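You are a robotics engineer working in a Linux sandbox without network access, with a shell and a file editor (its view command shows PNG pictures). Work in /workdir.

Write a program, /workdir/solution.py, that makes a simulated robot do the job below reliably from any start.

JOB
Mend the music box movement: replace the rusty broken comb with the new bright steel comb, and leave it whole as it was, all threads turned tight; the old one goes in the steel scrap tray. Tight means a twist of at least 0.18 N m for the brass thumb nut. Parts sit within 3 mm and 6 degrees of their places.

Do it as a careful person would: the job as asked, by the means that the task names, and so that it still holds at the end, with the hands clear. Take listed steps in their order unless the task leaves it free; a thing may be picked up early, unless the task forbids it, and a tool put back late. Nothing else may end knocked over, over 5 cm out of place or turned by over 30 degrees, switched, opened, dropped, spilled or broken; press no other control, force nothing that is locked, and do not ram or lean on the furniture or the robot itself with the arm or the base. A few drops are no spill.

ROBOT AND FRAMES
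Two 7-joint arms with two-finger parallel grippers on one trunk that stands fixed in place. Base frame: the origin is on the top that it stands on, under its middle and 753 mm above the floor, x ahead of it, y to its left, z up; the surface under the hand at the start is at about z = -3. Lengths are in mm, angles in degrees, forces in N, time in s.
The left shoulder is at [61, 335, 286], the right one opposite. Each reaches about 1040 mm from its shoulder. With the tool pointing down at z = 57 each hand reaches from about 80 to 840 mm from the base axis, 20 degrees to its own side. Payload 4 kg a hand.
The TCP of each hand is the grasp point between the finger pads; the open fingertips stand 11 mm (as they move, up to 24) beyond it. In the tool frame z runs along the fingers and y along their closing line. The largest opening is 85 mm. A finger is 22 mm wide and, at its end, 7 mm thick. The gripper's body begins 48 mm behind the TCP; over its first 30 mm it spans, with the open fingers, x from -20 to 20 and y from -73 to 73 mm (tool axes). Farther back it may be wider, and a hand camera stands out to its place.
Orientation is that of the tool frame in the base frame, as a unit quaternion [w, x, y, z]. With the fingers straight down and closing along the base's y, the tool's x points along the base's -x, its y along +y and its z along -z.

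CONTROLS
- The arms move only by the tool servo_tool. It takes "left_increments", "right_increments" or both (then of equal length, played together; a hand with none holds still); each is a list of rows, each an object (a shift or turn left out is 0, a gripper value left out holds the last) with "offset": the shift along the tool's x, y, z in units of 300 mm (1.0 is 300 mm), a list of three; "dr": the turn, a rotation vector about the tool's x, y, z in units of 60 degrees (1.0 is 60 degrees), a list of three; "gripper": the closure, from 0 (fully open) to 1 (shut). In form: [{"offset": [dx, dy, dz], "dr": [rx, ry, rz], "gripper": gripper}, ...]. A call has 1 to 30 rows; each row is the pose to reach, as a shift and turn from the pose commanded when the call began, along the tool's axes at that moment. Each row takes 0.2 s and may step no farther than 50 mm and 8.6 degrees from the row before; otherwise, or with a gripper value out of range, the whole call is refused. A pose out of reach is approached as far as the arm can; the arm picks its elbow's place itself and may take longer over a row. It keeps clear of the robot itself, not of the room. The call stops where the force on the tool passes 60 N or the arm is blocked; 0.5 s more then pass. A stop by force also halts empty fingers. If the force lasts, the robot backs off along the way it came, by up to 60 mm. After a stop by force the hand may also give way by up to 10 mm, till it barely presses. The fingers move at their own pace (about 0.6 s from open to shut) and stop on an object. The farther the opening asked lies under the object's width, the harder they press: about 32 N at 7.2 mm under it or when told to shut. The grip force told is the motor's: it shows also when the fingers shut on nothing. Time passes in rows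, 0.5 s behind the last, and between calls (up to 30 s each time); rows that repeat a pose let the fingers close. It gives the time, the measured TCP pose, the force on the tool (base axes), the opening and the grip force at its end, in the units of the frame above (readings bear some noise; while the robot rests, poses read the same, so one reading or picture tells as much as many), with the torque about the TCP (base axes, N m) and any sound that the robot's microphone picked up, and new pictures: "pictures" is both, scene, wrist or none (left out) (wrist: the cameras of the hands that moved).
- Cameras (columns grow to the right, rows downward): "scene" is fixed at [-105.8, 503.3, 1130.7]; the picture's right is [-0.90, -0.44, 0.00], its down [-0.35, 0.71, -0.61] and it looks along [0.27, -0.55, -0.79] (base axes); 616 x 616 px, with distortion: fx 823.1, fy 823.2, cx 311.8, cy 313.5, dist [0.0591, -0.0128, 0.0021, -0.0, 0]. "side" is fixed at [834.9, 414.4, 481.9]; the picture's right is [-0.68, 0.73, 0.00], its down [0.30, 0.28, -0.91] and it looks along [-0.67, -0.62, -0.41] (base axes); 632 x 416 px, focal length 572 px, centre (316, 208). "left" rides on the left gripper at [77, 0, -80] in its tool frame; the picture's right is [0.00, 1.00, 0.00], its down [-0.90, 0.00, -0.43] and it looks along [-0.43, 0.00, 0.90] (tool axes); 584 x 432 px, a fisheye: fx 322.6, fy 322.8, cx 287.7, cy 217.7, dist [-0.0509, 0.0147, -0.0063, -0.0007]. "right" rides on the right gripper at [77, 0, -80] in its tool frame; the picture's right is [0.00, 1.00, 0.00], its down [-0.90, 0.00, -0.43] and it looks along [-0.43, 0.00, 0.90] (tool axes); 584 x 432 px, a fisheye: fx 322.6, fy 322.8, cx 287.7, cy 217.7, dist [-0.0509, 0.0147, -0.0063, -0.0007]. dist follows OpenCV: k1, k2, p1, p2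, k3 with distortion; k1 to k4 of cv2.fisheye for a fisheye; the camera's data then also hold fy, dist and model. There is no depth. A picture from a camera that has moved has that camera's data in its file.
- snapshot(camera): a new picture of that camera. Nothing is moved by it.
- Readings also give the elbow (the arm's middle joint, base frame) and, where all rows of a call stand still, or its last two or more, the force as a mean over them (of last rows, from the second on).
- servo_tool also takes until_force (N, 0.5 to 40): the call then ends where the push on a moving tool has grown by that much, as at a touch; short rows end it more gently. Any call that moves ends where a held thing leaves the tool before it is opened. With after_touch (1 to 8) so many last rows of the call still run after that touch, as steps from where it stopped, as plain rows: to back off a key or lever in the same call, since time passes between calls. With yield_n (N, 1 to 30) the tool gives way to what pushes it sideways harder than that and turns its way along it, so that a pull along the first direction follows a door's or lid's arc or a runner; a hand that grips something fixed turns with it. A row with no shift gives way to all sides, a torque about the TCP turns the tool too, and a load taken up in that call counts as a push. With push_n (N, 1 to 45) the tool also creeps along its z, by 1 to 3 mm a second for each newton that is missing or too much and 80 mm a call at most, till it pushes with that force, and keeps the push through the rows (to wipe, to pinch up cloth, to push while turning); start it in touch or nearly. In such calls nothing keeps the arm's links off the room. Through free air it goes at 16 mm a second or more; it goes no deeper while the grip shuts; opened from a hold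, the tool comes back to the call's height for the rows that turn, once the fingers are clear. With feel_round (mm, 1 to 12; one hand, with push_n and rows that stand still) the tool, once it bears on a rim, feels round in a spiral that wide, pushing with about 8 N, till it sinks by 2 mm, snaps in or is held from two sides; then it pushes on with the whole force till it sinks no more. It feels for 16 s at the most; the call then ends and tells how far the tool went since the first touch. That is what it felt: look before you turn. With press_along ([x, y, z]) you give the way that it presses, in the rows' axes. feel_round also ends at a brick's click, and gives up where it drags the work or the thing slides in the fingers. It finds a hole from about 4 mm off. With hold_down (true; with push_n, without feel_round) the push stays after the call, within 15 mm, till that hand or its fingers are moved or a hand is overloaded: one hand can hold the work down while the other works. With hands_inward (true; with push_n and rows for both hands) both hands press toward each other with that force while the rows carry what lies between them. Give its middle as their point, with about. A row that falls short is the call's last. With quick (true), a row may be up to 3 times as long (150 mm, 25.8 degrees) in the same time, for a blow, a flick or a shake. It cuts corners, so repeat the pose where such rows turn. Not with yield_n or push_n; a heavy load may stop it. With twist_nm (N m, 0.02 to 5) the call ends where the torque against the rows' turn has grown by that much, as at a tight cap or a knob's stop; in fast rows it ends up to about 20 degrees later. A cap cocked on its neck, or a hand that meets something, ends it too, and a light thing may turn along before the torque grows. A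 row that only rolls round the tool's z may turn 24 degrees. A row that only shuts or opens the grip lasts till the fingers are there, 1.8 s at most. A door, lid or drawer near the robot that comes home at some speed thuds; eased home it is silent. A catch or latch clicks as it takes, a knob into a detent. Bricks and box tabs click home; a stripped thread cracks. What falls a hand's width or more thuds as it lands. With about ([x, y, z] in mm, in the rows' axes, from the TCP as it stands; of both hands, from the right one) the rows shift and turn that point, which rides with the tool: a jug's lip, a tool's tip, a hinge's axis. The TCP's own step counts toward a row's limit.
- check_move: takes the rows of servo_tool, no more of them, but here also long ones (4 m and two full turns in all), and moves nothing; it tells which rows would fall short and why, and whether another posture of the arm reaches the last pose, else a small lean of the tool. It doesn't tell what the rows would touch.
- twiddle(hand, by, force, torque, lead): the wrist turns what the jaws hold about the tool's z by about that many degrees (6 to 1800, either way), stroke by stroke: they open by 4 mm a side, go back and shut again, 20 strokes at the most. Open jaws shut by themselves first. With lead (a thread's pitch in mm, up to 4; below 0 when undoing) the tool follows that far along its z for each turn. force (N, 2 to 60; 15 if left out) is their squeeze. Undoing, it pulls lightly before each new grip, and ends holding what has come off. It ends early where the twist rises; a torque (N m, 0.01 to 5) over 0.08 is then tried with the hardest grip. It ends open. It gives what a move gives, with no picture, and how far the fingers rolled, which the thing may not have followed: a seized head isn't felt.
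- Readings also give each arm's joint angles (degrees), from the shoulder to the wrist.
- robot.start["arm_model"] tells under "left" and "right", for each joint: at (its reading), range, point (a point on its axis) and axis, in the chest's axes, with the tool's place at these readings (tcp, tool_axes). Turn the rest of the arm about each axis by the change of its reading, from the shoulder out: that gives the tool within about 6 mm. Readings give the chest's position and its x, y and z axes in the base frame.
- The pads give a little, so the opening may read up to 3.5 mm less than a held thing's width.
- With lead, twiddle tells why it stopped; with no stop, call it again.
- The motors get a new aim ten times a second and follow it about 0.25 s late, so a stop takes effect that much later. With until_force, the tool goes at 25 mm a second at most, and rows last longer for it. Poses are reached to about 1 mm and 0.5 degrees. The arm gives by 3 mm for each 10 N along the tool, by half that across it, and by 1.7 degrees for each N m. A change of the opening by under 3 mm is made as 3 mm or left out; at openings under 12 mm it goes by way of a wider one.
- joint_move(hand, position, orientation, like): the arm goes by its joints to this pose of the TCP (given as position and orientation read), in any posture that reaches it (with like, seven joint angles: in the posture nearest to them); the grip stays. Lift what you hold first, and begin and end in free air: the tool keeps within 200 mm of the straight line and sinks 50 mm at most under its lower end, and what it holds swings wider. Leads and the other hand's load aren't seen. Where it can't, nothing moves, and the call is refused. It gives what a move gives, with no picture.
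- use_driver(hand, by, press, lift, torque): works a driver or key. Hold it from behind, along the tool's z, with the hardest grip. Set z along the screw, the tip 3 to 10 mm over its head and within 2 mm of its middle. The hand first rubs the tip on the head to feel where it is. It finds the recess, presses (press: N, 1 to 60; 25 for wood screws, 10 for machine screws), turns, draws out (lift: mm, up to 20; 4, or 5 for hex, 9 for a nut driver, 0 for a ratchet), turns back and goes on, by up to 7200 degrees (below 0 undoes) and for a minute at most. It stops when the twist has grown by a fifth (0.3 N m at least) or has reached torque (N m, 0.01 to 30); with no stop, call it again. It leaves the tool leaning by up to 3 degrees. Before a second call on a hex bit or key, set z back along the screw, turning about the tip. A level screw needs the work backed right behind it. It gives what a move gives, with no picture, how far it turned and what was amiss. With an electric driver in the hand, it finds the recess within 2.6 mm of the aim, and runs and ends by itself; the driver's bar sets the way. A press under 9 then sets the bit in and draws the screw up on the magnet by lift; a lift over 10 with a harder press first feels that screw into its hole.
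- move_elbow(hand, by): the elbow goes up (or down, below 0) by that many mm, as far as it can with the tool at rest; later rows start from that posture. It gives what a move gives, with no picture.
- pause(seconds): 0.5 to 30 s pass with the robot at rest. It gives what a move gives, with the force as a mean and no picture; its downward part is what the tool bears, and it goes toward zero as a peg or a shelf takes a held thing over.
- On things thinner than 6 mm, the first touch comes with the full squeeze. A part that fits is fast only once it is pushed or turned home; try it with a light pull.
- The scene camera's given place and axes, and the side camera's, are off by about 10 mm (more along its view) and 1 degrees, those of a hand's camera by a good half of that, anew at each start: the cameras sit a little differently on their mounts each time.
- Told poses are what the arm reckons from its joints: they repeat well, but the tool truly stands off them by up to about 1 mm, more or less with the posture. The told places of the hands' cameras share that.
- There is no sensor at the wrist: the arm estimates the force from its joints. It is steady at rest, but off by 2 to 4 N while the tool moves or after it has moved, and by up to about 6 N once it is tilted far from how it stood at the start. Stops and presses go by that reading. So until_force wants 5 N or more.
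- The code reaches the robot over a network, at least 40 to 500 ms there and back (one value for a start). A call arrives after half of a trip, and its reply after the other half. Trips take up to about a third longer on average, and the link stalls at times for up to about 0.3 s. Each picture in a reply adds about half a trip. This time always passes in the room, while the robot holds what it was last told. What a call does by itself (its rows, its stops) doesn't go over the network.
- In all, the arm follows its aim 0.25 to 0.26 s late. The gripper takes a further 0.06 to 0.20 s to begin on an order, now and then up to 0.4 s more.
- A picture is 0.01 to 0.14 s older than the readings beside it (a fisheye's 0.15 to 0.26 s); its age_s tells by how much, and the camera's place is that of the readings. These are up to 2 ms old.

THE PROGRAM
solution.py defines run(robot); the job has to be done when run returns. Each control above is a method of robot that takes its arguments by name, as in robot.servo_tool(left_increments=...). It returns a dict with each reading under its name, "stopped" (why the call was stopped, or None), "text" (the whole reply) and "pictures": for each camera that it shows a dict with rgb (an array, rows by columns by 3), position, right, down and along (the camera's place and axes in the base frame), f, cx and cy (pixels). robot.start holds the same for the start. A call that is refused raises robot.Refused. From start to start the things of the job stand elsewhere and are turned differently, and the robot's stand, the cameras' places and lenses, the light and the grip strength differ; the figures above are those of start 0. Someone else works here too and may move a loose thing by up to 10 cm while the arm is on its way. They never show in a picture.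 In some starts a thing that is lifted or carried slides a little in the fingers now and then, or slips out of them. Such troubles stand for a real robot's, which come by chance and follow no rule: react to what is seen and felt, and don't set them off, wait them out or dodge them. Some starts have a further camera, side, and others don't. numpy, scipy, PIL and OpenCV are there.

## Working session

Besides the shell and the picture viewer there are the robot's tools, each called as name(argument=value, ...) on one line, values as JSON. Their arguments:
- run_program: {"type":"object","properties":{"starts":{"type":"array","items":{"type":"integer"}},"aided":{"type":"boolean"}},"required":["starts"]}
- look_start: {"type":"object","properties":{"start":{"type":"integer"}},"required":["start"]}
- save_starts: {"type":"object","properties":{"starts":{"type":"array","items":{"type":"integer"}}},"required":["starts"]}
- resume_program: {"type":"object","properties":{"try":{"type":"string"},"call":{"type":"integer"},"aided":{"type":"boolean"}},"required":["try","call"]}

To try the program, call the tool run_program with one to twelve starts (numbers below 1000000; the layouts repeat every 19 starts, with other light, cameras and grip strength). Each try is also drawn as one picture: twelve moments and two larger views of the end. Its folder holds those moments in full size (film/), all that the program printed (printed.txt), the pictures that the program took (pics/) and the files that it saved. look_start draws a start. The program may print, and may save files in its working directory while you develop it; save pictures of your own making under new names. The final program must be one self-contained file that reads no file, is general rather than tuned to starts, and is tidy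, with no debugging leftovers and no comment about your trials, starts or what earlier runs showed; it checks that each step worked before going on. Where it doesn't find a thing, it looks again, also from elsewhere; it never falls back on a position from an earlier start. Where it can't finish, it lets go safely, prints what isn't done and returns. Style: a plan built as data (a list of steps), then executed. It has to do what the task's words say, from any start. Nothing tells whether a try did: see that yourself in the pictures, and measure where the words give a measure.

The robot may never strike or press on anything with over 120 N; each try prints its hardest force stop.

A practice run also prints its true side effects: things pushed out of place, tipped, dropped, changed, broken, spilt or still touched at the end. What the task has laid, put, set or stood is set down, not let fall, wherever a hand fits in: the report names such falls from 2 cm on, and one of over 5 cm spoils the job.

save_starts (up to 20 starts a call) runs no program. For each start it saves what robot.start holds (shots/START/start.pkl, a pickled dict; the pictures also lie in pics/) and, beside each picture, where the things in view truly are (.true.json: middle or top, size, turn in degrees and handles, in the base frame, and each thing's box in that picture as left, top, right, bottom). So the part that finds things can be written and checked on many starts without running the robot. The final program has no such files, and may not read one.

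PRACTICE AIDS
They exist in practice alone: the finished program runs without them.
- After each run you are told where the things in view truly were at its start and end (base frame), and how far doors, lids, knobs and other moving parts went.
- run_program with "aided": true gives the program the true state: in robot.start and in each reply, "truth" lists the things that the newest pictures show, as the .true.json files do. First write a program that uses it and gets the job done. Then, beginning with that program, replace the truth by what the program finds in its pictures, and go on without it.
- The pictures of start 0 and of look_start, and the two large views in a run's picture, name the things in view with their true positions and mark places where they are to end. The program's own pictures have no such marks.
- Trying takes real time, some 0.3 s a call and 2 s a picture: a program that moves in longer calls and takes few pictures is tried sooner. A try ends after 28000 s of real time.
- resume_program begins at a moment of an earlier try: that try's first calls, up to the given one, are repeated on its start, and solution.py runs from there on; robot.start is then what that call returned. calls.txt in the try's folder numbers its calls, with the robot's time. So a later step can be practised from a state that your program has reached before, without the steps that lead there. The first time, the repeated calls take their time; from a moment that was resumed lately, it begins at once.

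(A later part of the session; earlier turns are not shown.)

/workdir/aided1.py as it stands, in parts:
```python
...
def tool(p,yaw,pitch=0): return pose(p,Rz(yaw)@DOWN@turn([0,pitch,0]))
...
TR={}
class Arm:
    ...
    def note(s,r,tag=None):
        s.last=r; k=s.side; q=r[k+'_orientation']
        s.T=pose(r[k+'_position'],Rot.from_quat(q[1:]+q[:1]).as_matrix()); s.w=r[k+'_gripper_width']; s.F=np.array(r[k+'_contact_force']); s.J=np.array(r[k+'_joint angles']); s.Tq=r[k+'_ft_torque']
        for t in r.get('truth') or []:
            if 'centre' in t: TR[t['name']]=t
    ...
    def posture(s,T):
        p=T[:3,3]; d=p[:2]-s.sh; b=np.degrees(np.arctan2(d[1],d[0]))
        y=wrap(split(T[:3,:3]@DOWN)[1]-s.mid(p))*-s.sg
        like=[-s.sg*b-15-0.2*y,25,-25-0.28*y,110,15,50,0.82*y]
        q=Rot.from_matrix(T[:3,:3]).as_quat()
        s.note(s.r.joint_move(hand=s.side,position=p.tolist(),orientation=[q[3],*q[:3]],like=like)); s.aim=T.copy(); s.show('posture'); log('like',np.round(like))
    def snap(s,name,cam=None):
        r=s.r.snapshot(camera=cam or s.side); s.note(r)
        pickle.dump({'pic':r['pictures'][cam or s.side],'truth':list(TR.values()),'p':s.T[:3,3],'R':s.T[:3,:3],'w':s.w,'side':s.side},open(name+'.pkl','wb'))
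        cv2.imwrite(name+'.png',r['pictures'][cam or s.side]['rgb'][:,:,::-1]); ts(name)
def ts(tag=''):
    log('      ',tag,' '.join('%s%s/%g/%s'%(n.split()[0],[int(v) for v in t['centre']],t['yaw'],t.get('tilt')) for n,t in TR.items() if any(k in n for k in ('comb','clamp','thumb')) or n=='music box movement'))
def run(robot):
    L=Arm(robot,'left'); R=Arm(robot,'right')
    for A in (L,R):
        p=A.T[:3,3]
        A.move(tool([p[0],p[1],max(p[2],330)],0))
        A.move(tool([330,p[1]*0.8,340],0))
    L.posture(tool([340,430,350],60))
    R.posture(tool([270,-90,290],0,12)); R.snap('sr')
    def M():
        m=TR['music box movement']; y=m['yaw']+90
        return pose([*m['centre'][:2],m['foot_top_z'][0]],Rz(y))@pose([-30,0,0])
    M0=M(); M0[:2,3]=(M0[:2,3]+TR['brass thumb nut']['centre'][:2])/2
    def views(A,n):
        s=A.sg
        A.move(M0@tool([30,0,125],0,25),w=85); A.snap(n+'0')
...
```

```bash
cd /workdir && cat mont.py && cat tab.py && python3 tab.py && for d in runs/009_*; do echo $d; head -c 1200 $d/log.txt; done | head -60
```

```text
import sys,cv2,numpy as np
def mont(files,out,cols=3,scale=1,crop=None,label=True):
    ims=[]
    for f in files:
        im=cv2.imread(f) if isinstance(f,str) else f
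        if crop: im=im[crop[1]:crop[3],crop[0]:crop[2]]
        im=cv2.resize(im,None,fx=scale,fy=scale,interpolation=cv2.INTER_CUBIC if scale>1 else cv2.INTER_AREA)
        if label and isinstance(f,str): cv2.putText(im,'/'.join(f.split('/')[-3:])[-32:],(3,14),0,0.45,(0,255,255),1)
        ims.append(im)
    h=max(i.shape[0] for i in ims);w=max(i.shape[1] for i in ims)
    rows=(len(ims)+cols-1)//cols
    M=np.zeros((rows*h,cols*w,3),np.uint8)
    for k,i in enumerate(ims): M[k//cols*h:k//cols*h+i.shape[0],k%cols*w:k%cols*w+i.shape[1]]=i
    cv2.imwrite(out,M)
if __name__=='__main__':
    mont(sys.argv[4:],sys.argv[1],int(sys.argv[2]),float(sys.argv[3]))
import json,pickle,glob,sys
for s in (map(int,sys.argv[1:]) if len(sys.argv)>1 else range(19)):
    d=pickle.load(open(f'shots/{s}/start.pkl','rb'))
    T={}
    for f in glob.glob(f'shots/{s}/pics/*.true.json'):
        for t in json.load(open(f))['things']: T[t['name']]=t
    print('==',s,'L',d['left_position'],d['left_orientation'],'R',d['right_position'],list(d['pictures']),'scene',d['pictures']['scene']['position'],d['pictures']['scene']['rgb'].shape,d['pictures']['scene']['f'], 'hand',d['pictures']['left']['rgb'].shape,d['pictures']['left']['f'],d['pictures']['left'].get('model'),d['chest position'])
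    for n,t in T.items():
        if any(k in n for k in ('comb','music','clamp','thumb','scrap','project')):
            print('   ',n,t.get('centre',t.get('top')),t['size'],t['yaw'],t.get('tilt'),t.get('foot_top_z'))
    print('    others:',[(n,t.get('centre',t.get('top'))) for n,t in T.items() if not any(k in n for k in ('comb','music','clamp','thumb','scrap','project'))])
== 0 L [446.2, 112.5, 264.9] [0.001, 0.0, 1.0, 0.0] R [498.5, -368.0, 304.9] ['scene', 'right', 'left', 'side'] scene [-105.8  503.3 1130.7] (616, 616, 3) 823.1 hand (432, 584, 3) 322.6 fisheye [0.0, 0.1, 285.8]
    music box movement [262.0, -36.0, 42.0] [170.0, 130.0, 74.0] -100.0 0 [5.0, 79.0]
    bright steel comb [273.0, 111.0, 10.0] [52.0, 49.0, 11.0] 93.0 0 [5.0, 16.0]
    black clamp bar [233.0, -30.0, 60.0] [50.0, 20.0, 9.0] -100.0 0 [56.0, 65.0]
    brass thumb nut [233.0, -30.0, 72.0] [27.0, 27.0, 15.0] -100.0 0 [65.0, 80.0]
    rusty broken comb [246.0, -33.0, 50.0] [52.0, 49.0, 11.0] -100.0 0 [45.0, 56.0]
    steel scrap tray [209.0, -219.0, 9.0] [100.0, 90.0] -100.0 None None
    music box movement leaflet [468.0, -122.0, 130.0] [420.0, 193.0, 265.0] -100.0 0 [-3.0, 262.0]
    red project board [262.0, -36.0, 1.0] [560.0, 200.0, 8.0] -100.0 0 [-3.0, 5.0]
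    others: [('blue model chapel', [607.0, -377.0, 79.0]), ('yellow model bakery', [626.0, -265.0, 67.0]), ('red model lodge', [683.0, 54.0, 69.0]), ('green model mill', [703.0, 165.0, 72.0]), ('white plug', [726.0, -266.0, 12.0]), ('black light hub', [655.0, -106.0, 31.0])]
== 1 L [367.8, 80.8, 354.3] [0.001, 0.001, 1.0, 0.0] R [462.3, -286.5, 282.6] ['scene', 'right', 'left', 'side'] scene [-434.4 -777.3  799.5] (616, 616, 3) 823.1 hand (432, 584, 3) 322.6 fisheye [0.1, -0.0, 285.7]
    music box movement [261.0, -45.0, 42.0] [170.0, 130.0, 74.0] -97.0 0 [5.0, 79.0]
    bright steel comb [191.0, 127.0, 10.0] [52.0, 49.0, 11.0] 104.0 0 [5.0, 16.0]
    black clamp bar [231.0, -42.0, 60.0] [50.0, 20.0, 9.0] -97.0 0 [55.0, 64.0]
    brass thumb nut [231.0, -42.0, 72.0] [27.0, 27.0, 15.0] -97.0 0 [64.0, 79.0]
    rusty broken comb [245.0, -43.0, 50.0] [52.0, 49.0, 11.0] -97.0 0 [45.0, 56.0]
    steel scrap tray [219.0, -232.0, 14.0] [110.0, 100.0, 18.0] -97.0 0 [5.0, 23.0]
    music box movement leaflet [482.0, -87.0, 129.0] [420.0, 193.0, 265.0] -97.0 0 [-3.0, 262.0]
    red project board [261.0, -45.0, 1.0] [560.0, 200.0, 8.0] -97.0 0 [-3.0, 5.0]
    brown project board [760.0, -116.0, 16.0] [720.0, 330.0, 38.0] 82.0 0 [-3.0, 35.0]
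    others: [('yellow model bakery', [633.0, -262.0, 66.0]), ('blue model chapel', [618.0, -374.0, 78.0]), ('black light hub', [655.0, -101.0, 31.0]), ('green model mill', [692.0, 171.0, 71.0])]
== 2 L [435.3, 148.3, 288.3] [0.0, 0.001, 1.0, 0.0] R [488.1, -239.4, 267.5] ['scene', 'right', 'left', 'side'] scene [-78.3 370.7 720.1] (616, 616, 3) 579.3 hand (432, 584, 3) 322.6 fisheye [0.2, 0.1, 285.7]
    music box movement [284.0, -36.0, 40.0] [170.0, 130.0, 74.0] -93.0 0 [3.0, 77.0]
    bright steel comb [255.0, 127.0, 9.0] [52.0, 49.0, 11.0] -154.0 0 [3.0, 14.0]
    black clamp bar [254.0, -34.0, 59.0] [50.0, 20.0, 9.0] -93.0 0 [54.0, 63.0]
    brass thumb nut [254.0, -34.0, 71.0] [27.0, 27.0, 15.0] -93.0 0 [63.0, 78.0]
    rusty broken comb [267.0, -35.0, 49.0] [52.0, 49.0, 11.0] -93.0 0 [43.0, 54.0]
    steel scrap tray [253.0, -224.0, 12.0] [110.0, 100.0, 18.0] -93.0 0 [3.0, 21.0]
    music box movement leaflet [502.0, -32.0, 128.0] [420.0, 193.0, 265.0] -92.0 0 [-5.0, 261.0]
    red project board [284.0, -36.0, -1.0] [560.0, 200.0, 8.0] -93.0 0 [-5.0, 3.0]
    brown project board [787.0, -64.0, 14.0] [720.0, 330.0, 38.0] 87.0 0 [-5.0, 33.0]
    others: [('yellow model bakery', [673.0, -220.0, 65.0]), ('blue model chapel', [667.0, -332.0, 77.0]), ('red model lodge', [691.0, 104.0, 68.0]), ('green model mill', [697.0, 217.0, 70.0]), ('black light hub', [682.0, -58.0, 29.0])]
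== 3 L [437.7, 140.2, 309.6] [0.0, 0.0, 1.0, 0.0] R [484.3, -246.5, 330.2] ['scene', 'right', 'left', 'side'] scene [-109.9 -482.9  774.5] (616, 616, 3) 621.3 hand (432, 584, 3) 322.6 fisheye [0.1, 0.2, 286.0]
    music box movement [273.0, -13.0, 39.0] [170.0, 130.0, 74.0] -95.0 0 [2.0, 76.0]
    bright steel comb [194.0, 235.0, 8.0] [52.0, 49.0, 11.0] -15.0 16 [-6.0, 21.0]
    black clamp bar [243.0, -10.0, 57.0] [50.0, 20.0, 9.0] -95.0 0 [53.0, 62.0]
    brass thumb nut [243.0, -10.0, 69.0] [27.0, 27.0, 15.0] -95.0 0 [62.0, 77.0]
    rusty broken comb [256.0, -11.0, 48.0] [52.0, 49.0, 11.0] -95.0 0 [42.0, 53.0]
    steel scrap tray [235.0, -200.0, 11.0] [110.0, 100.0, 18.0] -95.0 0 [2.0, 20.0]
    music box movement leaflet [492.0, 24.0, 127.0] [420.0, 193.0, 265.0] -94.0 0 [-6.0, 259.0]
    red project board [273.0, -13.0, -2.0] [560.0, 200.0, 8.0] -95.0 0 [-6.0, 2.0]
    others: [('yellow model bakery', [655.0, -210.0, 64.0]), ('blue model chapel', [645.0, -323.0, 76.0]), ('red model lodge', [685.0, 113.0, 66.0]), ('green model mill', [695.0, 225.0, 69.0]), ('black light hub', [670.0, -49.0, 28.0]), ('white plug', [749.0, -261.0, 9.0])]
== 4 L [443.1, 123.0, 314.9] [0.0, 0.0, 1.0, 0.0] R [470.2, -273.0, 320.6] ['scene', 'right', 'left', 'side'] scene [-410.7 -672.3  919.7] (616, 616, 3) 823.1 hand (432, 584, 3) 322.6 fisheye [-0.1, -0.1, 285.5]
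    music box movement [267.0, -51.0, 40.0] [170.0, 130.0, 74.0] -100.0 0 [3.0, 77.0]
    bright steel comb [218.0, 176.0, 8.0] [52.0, 49.0, 11.0] -34.0 0 [3.0, 14.0]
    black clamp bar [237.0, -46.0, 58.0] [50.0, 20.0, 9.0] -100.0 0 [53.0, 62.0]
    brass thumb nut [237.0, -46.0, 70.0] [27.0, 27.0, 15.0] -100.0 0 [62.0, 77.0]
    rusty broken comb [251.0, -48.0, 48.0] [52.0, 49.0, 11.0] -100.0 0 [43.0, 54.0]
    steel scrap tray [215.0, -235.0, 12.0] [110.0, 100.0, 18.0] -100.0 0 [3.0, 21.0]
    music box movement leaflet [464.0, -167.0, 127.0] [420.0, 193.0, 265.0] -99.0 0 [-5.0, 260.0]
    red project board [267.0, -51.0, -1.0] [560.0, 200.0, 8.0] -100.0 0 [-5.0, 3.0]
    brown project board [764.0, -137.0, 14.0] [720.0, 330.0, 38.0] 80.0 0 [-5.0, 33.0]
    others: [('yellow model bakery', [632.0, -279.0, 64.0]), ('blue model chapel', [613.0, -390.0, 76.0]), ('red model lodge', [687.0, 41.0, 67.0]), ('green model mill', [707.0, 152.0, 69.0]), ('black light hub', [660.0, -119.0, 29.0]), ('white plug', [752.0, -165.0, 10.0])]
== 5 L [421.9, 182.8, 327.6] [-0.001, 0.0, 1.0, 0.0] R [476.3, -262.7, 338.5] ['scene', 'right', 'left', 'side'] scene [ -59.1 -451.5  829.6] (616, 616, 3) 515.2 hand (432, 584, 3) 322.6 fisheye [-0.1, -0.1, 285.9]
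    music box movement [299.0, -1.0, 36.0] [170.0, 130.0, 74.0] -91.0 0 [-1.0, 73.0]
    bright steel comb [203.0, 188.0, 5.0] [52.0, 49.0, 11.0] -19.0 16 [-9.0, 19.0]
    black clamp bar [269.0, -1.0, 55.0] [50.0, 20.0, 9.0] -91.0 0 [50.0, 59.0]
    brass thumb nut [269.0, -1.0, 67.0] [27.0, 27.0, 15.0] -91.0 0 [59.0, 74.0]
    rusty broken comb [283.0, -1.0, 45.0] [52.0, 49.0, 11.0] -91.0 0 [39.0, 50.0]
    steel scrap tray [275.0, -191.0, 8.0] [110.0, 100.0, 18.0] -91.0 0 [-1.0, 17.0]
    music box movement leaflet [524.0, 13.0, 124.0] [420.0, 193.0, 265.0] -91.0 0 [-9.0, 257.0]
    red project board [299.0, -1.0, -5.0] [560.0, 200.0, 8.0] -91.0 0 [-9.0, -1.0]
    others: [('blue model chapel', [693.0, -284.0, 73.0]), ('yellow model bakery', [695.0, -171.0, 61.0]), ('red model lodge', [701.0, 153.0, 64.0]), ('green model mill', [704.0, 266.0, 66.0])]
== 6 L [404.7, 218.6, 323.6] [0.0, 0.0, 1.0, 0.0] R [425.9, -173.7, 313.0] ['scene', 'right', 'left', 'side'] scene [746.5 -67.7 701.4] (616, 616, 3) 657.8 hand (432, 584, 3) 322.6 fisheye [0.2, 0.1, 285.8]
    music box movement [240.0, 6.0, 40.0] [170.0, 130.0, 74.0] -85.0 0 [3.0, 77.0]
    bright steel comb [164.0, 227.0, 8.0] [52.0, 49.0, 11.0] 146.0 0 [3.0, 14.0]
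    black clamp bar [211.0, 4.0, 58.0] [50.0, 20.0, 9.0] -85.0 0 [54.0, 63.0]
    brass thumb nut [210.0, 4.0, 70.0] [27.0, 27.0, 15.0] -85.0 0 [63.0, 78.0]
    rusty broken comb [224.0, 5.0, 48.0] [52.0, 49.0, 11.0] -85.0 0 [43.0, 54.0]
    steel scrap tray [236.0, -185.0, 12.0] [110.0, 100.0, 18.0] -85.0 0 [3.0, 21.0]
    music box movement leaflet [458.0, 25.0, 127.0] [420.0, 193.0, 265.0] -85.0 0 [-5.0, 260.0]
    red project board [240.0, 6.0, -1.0] [560.0, 200.0, 8.0] -85.0 0 [-5.0, 3.0]
    others: [('yellow model bakery', [652.0, -122.0, 64.0]), ('green model mill', [615.0, 314.0, 69.0]), ('blue model chapel', [661.0, -234.0, 76.0]), ('black light hub', [638.0, 40.0, 29.0])]
== 7 L [438.7, 137.0, 271.7] [0.0, 0.0, 1.0, 0.0] R [428.9, -166.3, 284.4] ['scene', 'right', 'left', 'side'] scene [-638.7 -575.5  786.5] (616, 616, 3) 823.1 hand (432, 584, 3) 322.6 fisheye [-0.1, -0.0, 285.8]
    music box movement [218.0, -5.0, 38.0] [170.0, 130.0, 74.0] -105.0 0 [1.0, 75.0]
    bright steel comb [151.0, 171.0, 4.0] [52.0, 49.0, 11.0] -170.0 13 [-7.0, 15.0]
    black clamp bar [189.0, 2.0, 57.0] [50.0, 20.0, 9.0] -105.0 0 [52.0, 61.0]
    brass thumb nut [189.0, 2.0, 69.0] [27.0, 27.0, 15.0] -105.0 0 [61.0, 76.0]
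    rusty broken comb [202.0, -1.0, 47.0] [52.0, 49.0, 11.0] -105.0 0 [41.0, 52.0]
    steel scrap tray [150.0, -184.0, 10.0] [110.0, 100.0, 18.0] -105.0 0 [1.0, 19.0]
    music box movement leaflet [430.0, -69.0, 126.0] [420.0, 193.0, 265.0] -104.0 0 [-7.0, 259.0]
    red project board [218.0, -5.0, -3.0] [560.0, 200.0, 8.0] -105.0 0 [-7.0, 1.0]
    brown project board [706.0, -132.0, 12.0] [720.0, 330.0, 38.0] 75.0 0 [-7.0, 31.0]
    others: [('yellow model bakery', [563.0, -263.0, 63.0]), ('red model lodge', [645.0, 51.0, 66.0]), ('black light hub', [604.0, -106.0, 27.0]), ('green model mill', [673.0, 160.0, 68.0]), ('blue model chapel', [535.0, -372.0, 75.0])]
== 8 L [423.2, 180.1, 328.9] [0.0, 0.0, 1.0, 0.0] R [500.9, -210.7, 261.3] ['scene', 'right', 'left', 'side'] scene [-209.8  407.9  723. ] (616, 616, 3) 660.0 hand (432, 584, 3) 322.6 fisheye [-0.0, -0.0, 285.8]
    music box movement [289.0, 10.0, 38.0] [170.0, 130.0, 74.0] -85.0 0 [1.0, 75.0]
    bright steel comb [156.0, 179.0, 1.0] [52.0, 49.0, 11.0] 66.0 19 [-15.0, 17.0]
    black clamp bar [259.0, 7.0, 56.0] [50.0, 20.0, 9.0] -85.0 0 [52.0, 61.0]
    brass thumb nut [259.0, 7.0, 68.0] [27.0, 27.0, 15.0] -85.0 0 [61.0, 76.0]
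    rusty broken comb [272.0, 8.0, 46.0] [52.0, 49.0, 11.0] -85.0 0 [41.0, 52.0]
    steel scrap tray [286.0, -181.0, 10.0] [110.0, 100.0, 18.0] -85.0 0 [1.0, 19.0]
    music box movement leaflet [512.0, 0.0, 125.0] [420.0, 193.0, 265.0] -85.0 0 [-7.0, 258.0]
    red project board [289.0, 10.0, -3.0] [560.0, 200.0, 8.0] -85.0 0 [-7.0, 1.0]
    others: [('blue model chapel', [711.0, -227.0, 74.0]), ('yellow model bakery', [701.0, -114.0, 62.0]), ('red model lodge', [671.0, 208.0, 65.0]), ('green model mill', [660.0, 321.0, 67.0]), ('black light hub', [686.0, 47.0, 27.0])]
== 9 L [428.2, 170.3, 281.9] [0.001, -0.001, 1.0, 0.0] R [422.7, -180.6, 345.7] ['scene', 'right', 'left', 'side'] scene [1082.9  334.5  767.3] (616, 616, 3) 823.1 hand (432, 584, 3) 322.6 fisheye [0.0, -0.0, 285.8]
    music box movement [299.0, 17.0, 38.0] [170.0, 130.0, 74.0] -86.0 0 [1.0, 75.0]
    bright steel comb [281.0, 180.0, 6.0] [52.0, 49.0, 11.0] 165.0 0 [1.0, 12.0]
    black clamp bar [269.0, 15.0, 56.0] [50.0, 20.0, 9.0] -86.0 0 [52.0, 61.0]
    brass thumb nut [269.0, 15.0, 68.0] [27.0, 27.0, 15.0] -86.0 0 [61.0, 76.0]
    rusty broken comb [283.0, 16.0, 46.0] [52.0, 49.0, 11.0] -86.0 0 [41.0, 52.0]
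    steel scrap tray [292.0, -174.0, 10.0] [110.0, 100.0, 18.0] -86.0 0 [1.0, 19.0]
    music box movement leaflet [520.0, -3.0, 126.0] [420.0, 193.0, 265.0] -88.0 0 [-7.0, 258.0]
    red project board [299.0, 17.0, -3.0] [560.0, 200.0, 8.0] -86.0 0 [-7.0, 1.0]
    others: [('red model lodge', [686.0, 206.0, 65.0]), ('green model mill', [678.0, 319.0, 68.0]), ('black light hub', [697.0, 44.0, 27.0]), ('yellow model bakery', [708.0, -117.0, 63.0]), ('blue model chapel', [715.0, -230.0, 75.0])]
== 10 L [479.8, 255.6, 283.1] [0.0, 0.0, 1.0, 0.0] R [439.7, -133.7, 291.9] ['scene', 'right', 'left', 'side'] scene [-129.2 -431.5  726.1] (616, 616, 3) 785.0 hand (432, 584, 3) 322.6 fisheye [-0.0, 0.1, 285.9]
    music box movement [293.0, 25.0, 42.0] [170.0, 130.0, 74.0] -87.0 0 [5.0, 79.0]
    bright steel comb [192.0, 244.0, 11.0] [52.0, 49.0, 11.0] 106.0 0 [5.0, 16.0]
    black clamp bar [263.0, 24.0, 60.0] [50.0, 20.0, 9.0] -87.0 0 [56.0, 65.0]
    brass thumb nut [263.0, 24.0, 72.0] [27.0, 27.0, 15.0] -87.0 0 [65.0, 80.0]
    rusty broken comb [276.0, 24.0, 51.0] [52.0, 49.0, 11.0] -87.0 0 [45.0, 56.0]
    steel scrap tray [283.0, -166.0, 14.0] [110.0, 100.0, 18.0] -87.0 0 [5.0, 23.0]
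    music box movement leaflet [509.0, 36.0, 130.0] [420.0, 193.0, 265.0] -87.0 0 [-3.0, 262.0]
    red project board [293.0, 25.0, 1.0] [560.0, 200.0, 8.0] -87.0 0 [-3.0, 5.0]
    others: [('green model mill', [681.0, 302.0, 72.0]), ('red model lodge', [686.0, 189.0, 69.0]), ('blue model chapel', [703.0, -248.0, 79.0]), ('black light hub', [692.0, 27.0, 31.0]), ('white plug', [782.0, 235.0, 12.0])]
== 11 L [434.2, 151.2, 332.2] [0.0, 0.0, 1.0, 0.001] R [545.5, -308.1, 269.2] ['scene', 'right', 'left', 'side'] scene [ -97.8 -350.1  854. ] (616, 616, 3) 506.2 hand (432, 584, 3) 322.6 fisheye [0.1, 0.1, 286.0]
    music box movement [232.0, -17.0, 36.0] [170.0, 130.0, 74.0] -103.0 0 [-1.0, 73.0]
    bright steel comb [271.0, 154.0, 5.0] [52.0, 49.0, 11.0] -121.0 0 [-1.0, 10.0]
    black clamp bar [203.0, -11.0, 55.0] [50.0, 20.0, 9.0] -103.0 0 [50.0, 59.0]
    brass thumb nut [203.0, -11.0, 67.0] [27.0, 27.0, 15.0] -103.0 0 [59.0, 74.0]
< truncated lines 147-151 >
...0, -407.0, 2.0])]
== 12 L [426.1, 172.2, 317.2] [0.0, 0.002, 1.0, -0.001] R [436.4, -144.9, 268.9] ['scene', 'right', 'left', 'side'] scene [-240.8  385.6  687.2] (616, 616, 3) 638.6 hand (432, 584, 3) 322.6 fisheye [0.0, 0.0, 285.8]
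    music box movement [258.0, 15.0, 41.0] [170.0, 130.0, 74.0] -75.0 0 [4.0, 78.0]
    bright steel comb [148.0, 209.0, 10.0] [52.0, 49.0, 11.0] -18.0 0 [4.0, 15.0]
    black clamp bar [229.0, 8.0, 59.0] [50.0, 20.0, 9.0] -75.0 0 [55.0, 64.0]
    brass thumb nut [229.0, 8.0, 71.0] [27.0, 27.0, 15.0] -75.0 0 [64.0, 79.0]
    rusty broken comb [242.0, 11.0, 50.0] [52.0, 49.0, 11.0] -75.0 0 [44.0, 55.0]
    steel scrap tray [287.0, -173.0, 13.0] [110.0, 100.0, 18.0] -75.0 0 [4.0, 22.0]
    music box movement leaflet [463.0, 96.0, 129.0] [420.0, 193.0, 265.0] -75.0 0 [-4.0, 261.0]
    red project board [258.0, 15.0, 0.0] [560.0, 200.0, 8.0] -75.0 0 [-4.0, 4.0]
    brown project board [739.0, 168.0, 15.0] [720.0, 330.0, 38.0] 105.0 0 [-4.0, 34.0]
    others: [('red model lodge', [596.0, 298.0, 68.0]), ('blue model chapel', [706.0, -125.0, 78.0]), ('yellow model bakery', [678.0, -16.0, 66.0]), ('black light hub', [637.0, 141.0, 30.0]), ('green model mill', [568.0, 407.0, 71.0])]
== 13 L [438.5, 140.8, 282.4] [0.001, 0.0, 1.0, 0.0] R [496.5, -221.6, 284.4] ['scene', 'right', 'left', 'side'] scene [ -50.4 -403.6  850.4] (616, 616, 3) 640.4 hand (432, 584, 3) 322.6 fisheye [-0.2, -0.0, 286.1]
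    music box movement [260.0, -16.0, 43.0] [170.0, 130.0, 74.0] -91.0 0 [6.0, 80.0]
    bright steel comb [162.0, 196.0, 11.0] [52.0, 49.0, 11.0] -139.0 13 [-2.0, 24.0]
    black clamp bar [230.0, -15.0, 61.0] [50.0, 20.0, 9.0] -91.0 0 [57.0, 66.0]
    brass thumb nut [230.0, -15.0, 73.0] [27.0, 27.0, 15.0] -91.0 0 [66.0, 81.0]
    rusty broken comb [244.0, -15.0, 51.0] [52.0, 49.0, 11.0] -91.0 0 [46.0, 57.0]
    steel scrap tray [237.0, -205.0, 15.0] [110.0, 100.0, 18.0] -91.0 0 [6.0, 24.0]
    music box movement leaflet [479.0, -19.0, 130.0] [420.0, 193.0, 265.0] -91.0 0 [-2.0, 263.0]
    red project board [260.0, -16.0, 2.0] [560.0, 200.0, 8.0] -91.0 0 [-2.0, 6.0]
    brown project board [764.0, -24.0, 17.0] [720.0, 330.0, 38.0] 89.0 0 [-2.0, 36.0]
    others: [('yellow model bakery', [656.0, -185.0, 67.0]), ('blue model chapel', [654.0, -298.0, 79.0]), ('red model lodge', [662.0, 139.0, 70.0]), ('green model mill', [664.0, 252.0, 72.0]), ('black light hub', [659.0, -23.0, 32.0]), ('white plug', [753.0, -229.0, 13.0])]
== 14 L [397.2, 231.6, 300.7] [0.0, 0.0, 1.0, 0.0] R [438.3, -137.5, 267.8] ['scene', 'right', 'left', 'side'] scene [-31.6 398.2 808.3] (616, 616, 3) 619.5 hand (432, 584, 3) 322.6 fisheye [-0.0, 0.1, 286.0]
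    music box movement [291.0, 25.0, 38.0] [170.0, 130.0, 74.0] -90.0 0 [1.0, 75.0]
    bright steel comb [194.0, 222.0, 7.0] [52.0, 49.0, 11.0] 113.0 0 [1.0, 12.0]
    black clamp bar [261.0, 25.0, 57.0] [50.0, 20.0, 9.0] -90.0 0 [52.0, 61.0]
    brass thumb nut [261.0, 25.0, 69.0] [27.0, 27.0, 15.0] -90.0 0 [61.0, 76.0]
    rusty broken comb [275.0, 25.0, 47.0] [52.0, 49.0, 11.0] -90.0 0 [41.0, 52.0]
    steel scrap tray [273.0, -165.0, 10.0] [110.0, 100.0, 18.0] -90.0 0 [1.0, 19.0]
    music box movement leaflet [510.0, 57.0, 126.0] [420.0, 193.0, 265.0] -91.0 0 [-7.0, 259.0]
    red project board [291.0, 25.0, -3.0] [560.0, 200.0, 8.0] -90.0 0 [-7.0, 1.0]
    others: [('yellow model bakery', [691.0, -134.0, 63.0]), ('blue model chapel', [692.0, -247.0, 75.0]), ('black light hub', [690.0, 28.0, 27.0]), ('green model mill', [688.0, 303.0, 68.0])]
== 15 L [438.3, 136.5, 304.8] [-0.001, 0.0, 1.0, 0.0] R [481.4, -252.1, 267.7] ['scene', 'right', 'left', 'side'] scene [-655.6 -913.2 1152.8] (616, 616, 3) 823.1 hand (432, 584, 3) 322.6 fisheye [-0.1, -0.2, 285.8]
    music box movement [250.0, -21.0, 45.0] [170.0, 130.0, 74.0] -94.0 0 [8.0, 82.0]
    bright steel comb [161.0, 218.0, 10.0] [52.0, 49.0, 11.0] -72.0 11 [0.0, 20.0]
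    black clamp bar [220.0, -19.0, 63.0] [50.0, 20.0, 9.0] -94.0 0 [59.0, 68.0]
    brass thumb nut [220.0, -19.0, 75.0] [27.0, 27.0, 15.0] -94.0 0 [68.0, 83.0]
    rusty broken comb [234.0, -20.0, 53.0] [52.0, 49.0, 11.0] -94.0 0 [48.0, 59.0]
    steel scrap tray [217.0, -209.0, 17.0] [110.0, 100.0, 18.0] -94.0 0 [8.0, 26.0]
    music box movement leaflet [465.0, -107.0, 132.0] [420.0, 193.0, 265.0] -94.0 0 [0.0, 265.0]
    red project board [250.0, -21.0, 4.0] [560.0, 200.0, 8.0] -94.0 0 [0.0, 8.0]
    brown project board [753.0, -55.0, 19.0] [720.0, 330.0, 38.0] 86.0 0 [0.0, 38.0]
    others: [('yellow model bakery', [637.0, -209.0, 69.0]), ('blue model chapel', [630.0, -322.0, 81.0]), ('red model lodge', [659.0, 114.0, 72.0]), ('green model mill', [666.0, 227.0, 74.0]), ('black light hub', [648.0, -48.0, 34.0]), ('white lead', [829.0, -323.0, 11.0])]
== 16 L [439.6, 135.4, 309.9] [0.0, 0.0, 1.0, 0.0] R [469.5, -273.5, 329.8] ['scene', 'right', 'left', 'side'] scene [-386.9 -797.9  777.7] (616, 616, 3) 823.1 hand (432, 584, 3) 322.6 fisheye [0.0, -0.1, 285.8]
    music box movement [249.0, -21.0, 44.0] [170.0, 130.0, 74.0] -102.0 0 [7.0, 81.0]
    bright steel comb [257.0, 182.0, 13.0] [52.0, 49.0, 11.0] -108.0 0 [7.0, 18.0]
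    black clamp bar [220.0, -15.0, 63.0] [50.0, 20.0, 9.0] -102.0 0 [58.0, 67.0]
    brass thumb nut [220.0, -15.0, 75.0] [27.0, 27.0, 15.0] -102.0 0 [67.0, 82.0]
    rusty broken comb [233.0, -18.0, 53.0] [52.0, 49.0, 11.0] -102.0 0 [47.0, 58.0]
    steel scrap tray [189.0, -202.0, 11.0] [100.0, 90.0] -102.0 None None
    music box movement leaflet [461.0, -73.0, 132.0] [420.0, 193.0, 265.0] -102.0 0 [-1.0, 265.0]
    red project board [249.0, -21.0, 3.0] [560.0, 200.0, 8.0] -102.0 0 [-1.0, 7.0]
    others: [('yellow model bakery', [604.0, -264.0, 69.0]), ('blue model chapel', [580.0, -375.0, 81.0]), ('red model lodge', [673.0, 52.0, 72.0]), ('green model mill', [697.0, 163.0, 74.0]), ('black light hub', [639.0, -106.0, 33.0]), ('white plug', [667.0, -440.0, 14.0])]
== 17 L [363.8, 96.2, 351.5] [0.0, -0.001, 1.0, 0.0] R [476.2, -377.6, 337.9] ['scene', 'right', 'left', 'side'] scene [-87.7 376.2 813.6] (616, 616, 3) 625.2 hand (432, 584, 3) 322.6 fisheye [0.1, 0.0, 285.8]
    music box movement [275.0, -58.0, 37.0] [170.0, 130.0, 74.0] -100.0 0 [0.0, 74.0]
    bright steel comb [206.0, 106.0, 7.0] [52.0, 49.0, 11.0] -87.0 19 [-8.0, 22.0]
    black clamp bar [246.0, -53.0, 56.0] [50.0, 20.0, 9.0] -100.0 0 [51.0, 60.0]
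    brass thumb nut [246.0, -52.0, 68.0] [27.0, 27.0, 15.0] -100.0 0 [60.0, 75.0]
    rusty broken comb [259.0, -55.0, 46.0] [52.0, 49.0, 11.0] -100.0 0 [40.0, 51.0]
    steel scrap tray [221.0, -241.0, 9.0] [110.0, 100.0, 18.0] -100.0 0 [0.0, 18.0]
    music box movement leaflet [493.0, -85.0, 125.0] [420.0, 193.0, 265.0] -101.0 0 [-8.0, 257.0]
    red project board [275.0, -58.0, -4.0] [560.0, 200.0, 8.0] -100.0 0 [-8.0, 0.0]
    others: [('blue model chapel', [619.0, -400.0, 74.0]), ('yellow model bakery', [639.0, -289.0, 62.0]), ('white plug', [728.0, -348.0, 7.0]), ('black light hub', [668.0, -129.0, 26.0])]
== 18 L [432.1, 157.6, 353.8] [0.0, -0.001, 1.0, -0.001] R [436.2, -145.8, 309.7] ['scene', 'right', 'left', 'side'] scene [-187.5 -321.8  830.5] (616, 616, 3) 573.2 hand (432, 584, 3) 322.6 fisheye [0.1, -0.1, 285.7]
    music box movement [214.0, -5.0, 39.0] [170.0, 130.0, 74.0] -103.0 0 [2.0, 76.0]
    bright steel comb [154.0, 180.0, 8.0] [52.0, 49.0, 11.0] -42.0 15 [-7.0, 22.0]
    black clamp bar [185.0, 2.0, 57.0] [50.0, 20.0, 9.0] -103.0 0 [53.0, 62.0]
    brass thumb nut [185.0, 2.0, 69.0] [27.0, 27.0, 15.0] -103.0 0 [62.0, 77.0]
    rusty broken comb [198.0, -1.0, 47.0] [52.0, 49.0, 11.0] -103.0 0 [42.0, 53.0]
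    steel scrap tray [152.0, -185.0, 6.0] [100.0, 90.0] -103.0 None None
    music box movement leaflet [424.0, -39.0, 126.0] [420.0, 193.0, 265.0] -103.0 0 [-6.0, 259.0]
    brown project board [706.0, -116.0, 13.0] [720.0, 330.0, 38.0] 77.0 0 [-6.0, 32.0]
    others: [('yellow model bakery', [567.0, -251.0, 63.0]), ('black light hub', [603.0, -93.0, 28.0]), ('blue model chapel', [542.0, -361.0, 75.0]), ('red model lodge', [639.0, 65.0, 66.0]), ('green model mill', [664.0, 175.0, 68.0]), ('white plug', [705.0, -86.0, 9.0])]
runs/009_start0
   1.0 l move     [445.8 112.3 330.6] 0.0 [-0.1 -0.1  0. ] e [-0.4 -0.2  0.6] F [ 0.1 -1.5 -1.5] Tz -0.08 w 85.2 0.0 J [  6  22 -35  79  12  83 140] 
   2.4 l move     [329.5  90.5 339.7] 0.0 [ 0.  -0.2  0. ] e [-0.5  0.5 -0.3] F [ 0.4 -1.8 -0.8] Tz -0.01 w 85.2 0.2 J [  9  10 -39  92   6  80 132] 
   3.2 r move     [ 498.6 -367.6  330.1] 0.0 [-0.1 -0.1  0. ] e [0.1 0.4 0.1] F [ 0.4 -0.3 -0.9] Tz -0.11 w 85.2 0.1 J [  36   26   65   82  -23   86 -152] 
   5.8 r move     [ 329.7 -293.8  340.1] 0.0 [-0.2 -0.5  0. ] e [-0.3  0.6  0.1] F [-0.1  0.9 -1.2] Tz 0.03 w 85.2 0.0 J [ 105   20  124  107  -17   85 -158] 
   8.7 l posture  [339.6 430.2 349.3] 60.3 [ 0.1  0.2 -0. ] e [-0.4  0.2 -0.7] F [ 0.4 -2.1  0. ] Tz -0.03 w 85.2 0.0 J [-28  -2  -7 100   0  82 140] 
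like [-59.  25. -59. 110.  15.  50.  98.]
  23.4 r posture  [269.9 -89.9 289.9] 0.1 [-0.  11.7  0. ] e [-0.1  0.1 -0.1] F [ 0.3  1.7 -0.5] Tz 0.01 w 85.2 0.1 J [ -9  21 -67  99   9  79 120] 
like [ 12.  25. -56. 110.  15.  50.  91.]
runs/009_start1
   0.9 l move     [367.8  80.8 354.4] 0.0 [ 0.  -0.1  0. ] e [0.  0.  0.1] F [0. 0. 0.] Tz -0.03 w 85.2 0.1 J [ 26  12 -16  84   3  84 138] 
   2.1 l move     [329.7  64.6 340.1] -0.1 [-0.  -0.2  0. ] e [-0.3 -0.   0.1] F [ 0.8 -0.8  0.1] Tz -0.04 w 85.2 0.1 J [ 29  10 -18  90   3  80 132] 
   3.4 r move     [ 462.  -286.5  330.8] -0.1 [ 0.1 -0.1  0. ] e [-0.3  0.   0.8] F [ 0.5 -1.  -0.6] Tz -0.01 w 85.2 0.1 J [-42  38 -88  86  38  92 136] 
   5.2 r move     [ 330.  -229.2  340.2] -0.1 [-0.1 -0.2  0. ] e [0.  0.  0.2] F [ 1.4  0.2 -2.9] Tz 0.07 w 85.2 0.0 J [ -56   26 -107  102   25   86  126] 
   9.2 l posture  [339.9 430.7 349.5] 60.2 [ 0.1  0.1 -0. ] e [-0.1  0.7 -0.5] F [ 1.3 -0.6  0.2] Tz -0.15 w 85.2 0.0 J [-39  -1 -18 100   0  81 140] 
like [-59.  25. -59. 110.  15.  50.  98.]
  12.2 r posture  [270.2 -89.9 289.8] 0.2 [ 0.2 12.  -0. ] e [ 0.2  0.1 -0.2] F [0.3 0.8 0.5] Tz -0.07 w 85.2 0.1 J [ -9  21 -68  99  10  79 120] 
like [ 12.  25. -56. 110.  15.  50.  91.]
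runs/009_start11
   0.9 l move     [434.3 151.  332.3] -0.0 [ 0.1 -0.1  0. ] e [ 0.1 -0.2  0.1] F [0. 0. 0.] Tz 0.0 w 85.2 0.1 J [  0  18 -36  84  10  81 144] 
   2.4 l move     [329.6 120.6 339.9] -0.0 [ 0.1 -0.1  0. ] e [-0.4 -0.4 -0.1] F [ 1.1  0.1 -0.4] Tz 0.05 w 85.2 0.0 J [  2   7 -40  95   5  80 137] 
   3.6 r move     [ 545.5 -308.2  330. ] 0.2 [ 0.1  0.1 -0. ] e [ 0.  -0.1  0. ] F [-0.1 -0.6 -0.2] Tz -0.03 w 85.2 0.1 J [-32  42 -76  70  41  96 146] 
   5.6 r move     [ 329.  -246.4  338.7] 0.1 [-0.1 -0.2  0. ] e [-1.   0.1 -1.3] F [ 0.7 -0.2  0.5] Tz -0.04 w 85.2 0.0 J [ -64   23 -107  103   22   85  133] 
   8.4 l posture  [339.7 430.4 350. ] 60.2 [-0.1  0.1  0. ] e [-0.3  0.4  0. ] F [ 2.5 -1.4  0.2] Tz 0.05 w 85.2 0.0 J [-29  -2  -9 100   0  82 140] 
like [-59.  25. -59. 110.  15.  50.  98.]
  11.8 r posture  [270.5 -90.2 289.5] 0.3 [-0.2 11.7  0. ] e [ 0.5 -0.2 -0.5] F [ 1.7 -0.6  1. ] Tz 0.12 w 85.2 0.0 J [ -9  21 -68  99  10  79 119] 
like [ 12.  25. -56. 110.  15.  50.  91.]
runs/009_start16
   0.8 l move     [439.  135.9 329.7] 0.0 [0. 0. 0.] e [-0.6  0.5 -0.3] F [ 1.1 -0.5 -1.9] Tz -0.06 w 85.2 0.0 J [  0  20 -38  82  12  82 141] 
   2.3 l move     [329.2 108.8 340.1] 0.0 [ 0.  -0.1  0. ] e [-0.8  0.5  0.1] F [0.8 1.2 0.1] Tz -0.16 w 85.2 0.0 J [  2   8 -42  94   6  80 134] 
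   3.1 r move     [ 469.5 -273.5  329.8] 0.0 [0. 0. 0.] e [ 0.   0.  -0.2] F [ 0.   0.1 -0.4] Tz 0.01 w 85.2 0.1 J [-38  31 -76  84  30  88 143] 
   4.6 r move     [ 329.9 -219.   339.6] -0.1 [-0.1 -0.3  0. ] e [-0.1 -0.2 -0.4] F [-0.3 -0.8  0.3] Tz -0.13 w 85.2 0.1 J [ -61   16 -100  101   16   82  138] 
   7.4 l posture  [340.  430.8 350.4] 60.3 [-0.2  0.   0. ] e [0.  0.8 0.4] F [ 0.6 -2.1 -0.8] Tz -0.02 w 85.2 0.2 J [-32  -2 -11 100   0  82 140] 
like [-59.  25. -59. 110.  15.  50.  98.]
  10.5 r posture  [269.7 -90.  289.3] 0.0 [ 0.2 12.  -0. ] e [-0.3  0.  -0.7] F [ 1.9 -1.3 -0.4] Tz -0.1 w 85.2 0.1 J [-10  21 -68  99  10  79 119] 
like [ 12.  25. -56. 110.  15.  50.  91.]
runs/009_start2
   1.0 l move     [435.2 148.8 330.7] 0.0 [-0.1 -0.1  0. ] e [-0.1  0.5  0.7] F [-1.3 -0.1 -0.2] Tz -0.03 w 85.3 0.1 J [  2  18 -32  84   9  81 145] 
   2.1 l move     [329.  119.1 339.7] -0.1 [ 0.1 -0.3  0. ] e [-1.   0.5 -0.3] F [-0.5 -0.3  0.6] Tz 0.07 w 85.3 0.0 J [  6   6 -36  95   4  80 138] 
   3.1 r move     [ 487.8 -239.8  330.3] -0.1 [-0.  -0.2  0. ] e [-0.3 -0.4  0.3] F [ 0.6  1.4 -1.4] Tz -0.05 w 85.3 0.1 J [-21  25 -51  80  19  84 151] 
   4.8 r move     [ 329.6 -191.3  340. ] -0.1 [-0.1 -0.2  0. ] e [-0.4  0.2  0. ] F [ 1.7  0.7 -1.1] Tz -0.02 w 85.3 0.0 J [-30   1 -57 100   1  79 153] 
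   7.6 l posture  [340.  430.2 349.7] 59.7 [-0.3 -0.   0. ] e [ 0.   0.2 -0.3] F [-0.4 -1.6  0.5] Tz -0.06 w 85.3 0.0 J [-26  -2  -6 100   0  81 141] 
like [-59.  25. -59. 110.  15.  50.  98.]
  10.0 r posture  [270.  -89.7 289.9] -0.0 [-0.1 11.8  0. ] e [ 0.   0.3 -0.1] F [ 1.1 -0.2 -1. ] Tz -0.08 w 85.3 0.1 J [ -9  21 -67  99  10  79 119] 
like [ 12.  25. -56. 110.  15.  50.  91.]
runs/009_start4
   1.4 l move     [443.3 122.8 329.9] 0.0 [0. 0. 0.] e [ 0.2 -0.2 -0.1] F [ 0.1  1.3 -0.7] Tz -0.06 w 85.2 0.0 J [  3  21 -37  81  13  82 140] 
   3.0 l move     [330.   98.3 339.8] 0.0 [ 0.  -0.1  0. ] e [ 0.  -0.1 -0.2] F [0.2 1.2 0.5] Tz -0.07 w 85.2 0.1 J [  6   9 -41  93   6  80 133] 
   4.1 r move     [ 470.1 -273.2  330.1] 0.0 [ 0.  -0.1  0. ] e [-0.1 -0.2  0.1] F [-0.6  0.5 -3.1] Tz -0.07 w 85.2 0.1 J [-38  33 -78  84  32  89 141] 
   5.7 r move     [ 329.3 -218.2  339.8] 0.0 [-0.1 -0.3  0. ] e [-0.7  0.2 -0.2] F [ 1.8  0.  -1.7] Tz -0.06 w 85.2 0.0 J [ -60   18 -102  102   18   82  135] 
   8.8 l posture  [339.7 430.3 350.3] 59.9 [-0.1  0.1  0. ] e [-0.3  0.3  0.3] F [ 0.4 -1.9  0.4] Tz -0.13 w 85.2 0.1 J [-30  -2  -9 100   0  82 140] 
like [-59.  25. -59. 110.  15.  50.  98.]
  12.0 r posture  [270.2 -89.6 289.8] -0.0 [ 0.1 12.1 -0. ] e [ 0.2  0.4 -0.2] F [-0.6  0.3 -1.7] Tz 0.05 w 85.2 0.0 J [ -9  21 -68  99  10  79 120] 
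like [ 12.  25. -56. 110.  15.  50.  91.]
runs/009_start6
   1.3 l move     [404.7 218.5 329.6] 0.0 [0. 0. 0.] e [ 0.  -0.1 -0.4] F [0.3 1.  0. ] Tz -0.09 w 85.2 0.1 J [-14  10 -38  93   6  79 155] 
   2.6 l move     [329.5 174.6 339.7] -0.0 [ 0.1 -0.2  0. ] e [-0.5 -0.3 -0.3] F [1.3 0.5 1.6] Tz -0.05 w 85.2 0.0 J [-10   2 -41  99   1  79 149] 
   3.4 r move     [ 426.3 -173.7  329.6] 0.0 [-0.1 -0.1  0. ] e [ 0.4  0.  -0.4] F [-1.1 -0.7 -1.6] Tz -0.09 w 85.2 0.0 J [-13  18 -49  87  14  81 143] 
   4.8 r move     [ 329.5 -139.   339.5] 0.0 [-0.1 -0.1  0. ] e [-0.5 -0.  -0.5] F [ 0.1 -0.9  1.1] Tz 0.01 w 85.2 0.1 J [-12   6 -52  96   5  80 139] 
   7.0 l posture  [340.2 430.6 350. ] 60.3 [0. 0. 0.] e [0.2 0.6 0. ] F [ 2.1 -0.1  0.2] Tz 0.06 w 85.2 0.0 J [-34  -1 -14 100   0  82 140] 
```

```bash
cd /workdir && python3 - <<'E'
s=open('aided1.py').read()
s=s.replace("r=s.r.snapshot(camera=cam or s.side); s.note(r)\n","r=s.r.snapshot(camera=cam or s.side)\n        for t in r.get('truth') or []:\n            if 'centre' in t: TR[t['name']]=t\n")
s=s.replace("L.posture(tool([340,430,350],60))","L.posture(tool([340,430,350],90))")
open('aided1.py','w').write(s)
E
cp aided1.py solution.py
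```

```text
(no output)
```

run_program(starts=[2], aided=true)

```text
start 2: the program ran to its end; ended at 398 s after 258 calls; force stops 0; side effects: none; picture: runs/010_start2/film.png
truly, at the start (base frame, mm): music box movement middle [284.0, -36.0, 40.0], turned -93.0 degrees; bright steel comb middle [255.0, 127.0, 9.0], turned -154.0 degrees; black clamp bar middle [254.0, -34.0, 59.0], turned -93.0 degrees; brass thumb nut middle [254.0, -34.0, 71.0], turned -93.0 degrees; rusty broken comb middle [267.0, -35.0, 49.0], turned -93.0 degrees; steel scrap tray top [253.0, -224.0, 7.0], turned -93.0 degrees; music box movement leaflet middle [502.0, -32.0, 128.0], turned -92.0 degrees; yellow model bakery middle [673.0, -220.0, 65.0], turned 87.0 degrees; blue model chapel middle [667.0, -332.0, 77.0], turned 87.0 degrees; red model lodge middle [691.0, 104.0, 68.0], turned 87.0 degrees; steel scrap tray middle [253.0, -224.0, 12.0], turned -93.0 degrees; green model mill middle [697.0, 217.0, 70.0], turned 87.0 degrees; black light hub middle [682.0, -58.0, 29.0], turned 87.0 degrees; red project board middle [284.0, -36.0, -1.0], turned -93.0 degrees; brown project board middle [787.0, -64.0, 14.0], turned 87.0 degrees
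truly, at the end (base frame, mm): music box movement middle [266.0, -61.0, 40.0], turned -156.0 degrees; bright steel comb middle [259.0, -46.0, 49.0], turned -156.0 degrees; black clamp bar middle [254.0, -33.0, 59.0], turned -155.0 degrees; brass thumb nut middle [254.0, -33.0, 71.0], turned -29.0 degrees; rusty broken comb middle [254.0, -225.0, 13.0], turned -92.0 degrees; steel scrap tray top [253.0, -224.0, 7.0], turned -93.0 degrees; red project board middle [284.0, -35.0, -1.0], turned -93.0 degrees; steel scrap tray middle [253.0, -224.0, 12.0], turned -93.0 degrees; music box movement leaflet middle [502.0, -32.0, 128.0], turned -92.0 degrees; black light hub middle [682.0, -58.0, 29.0], turned 87.0 degrees
```

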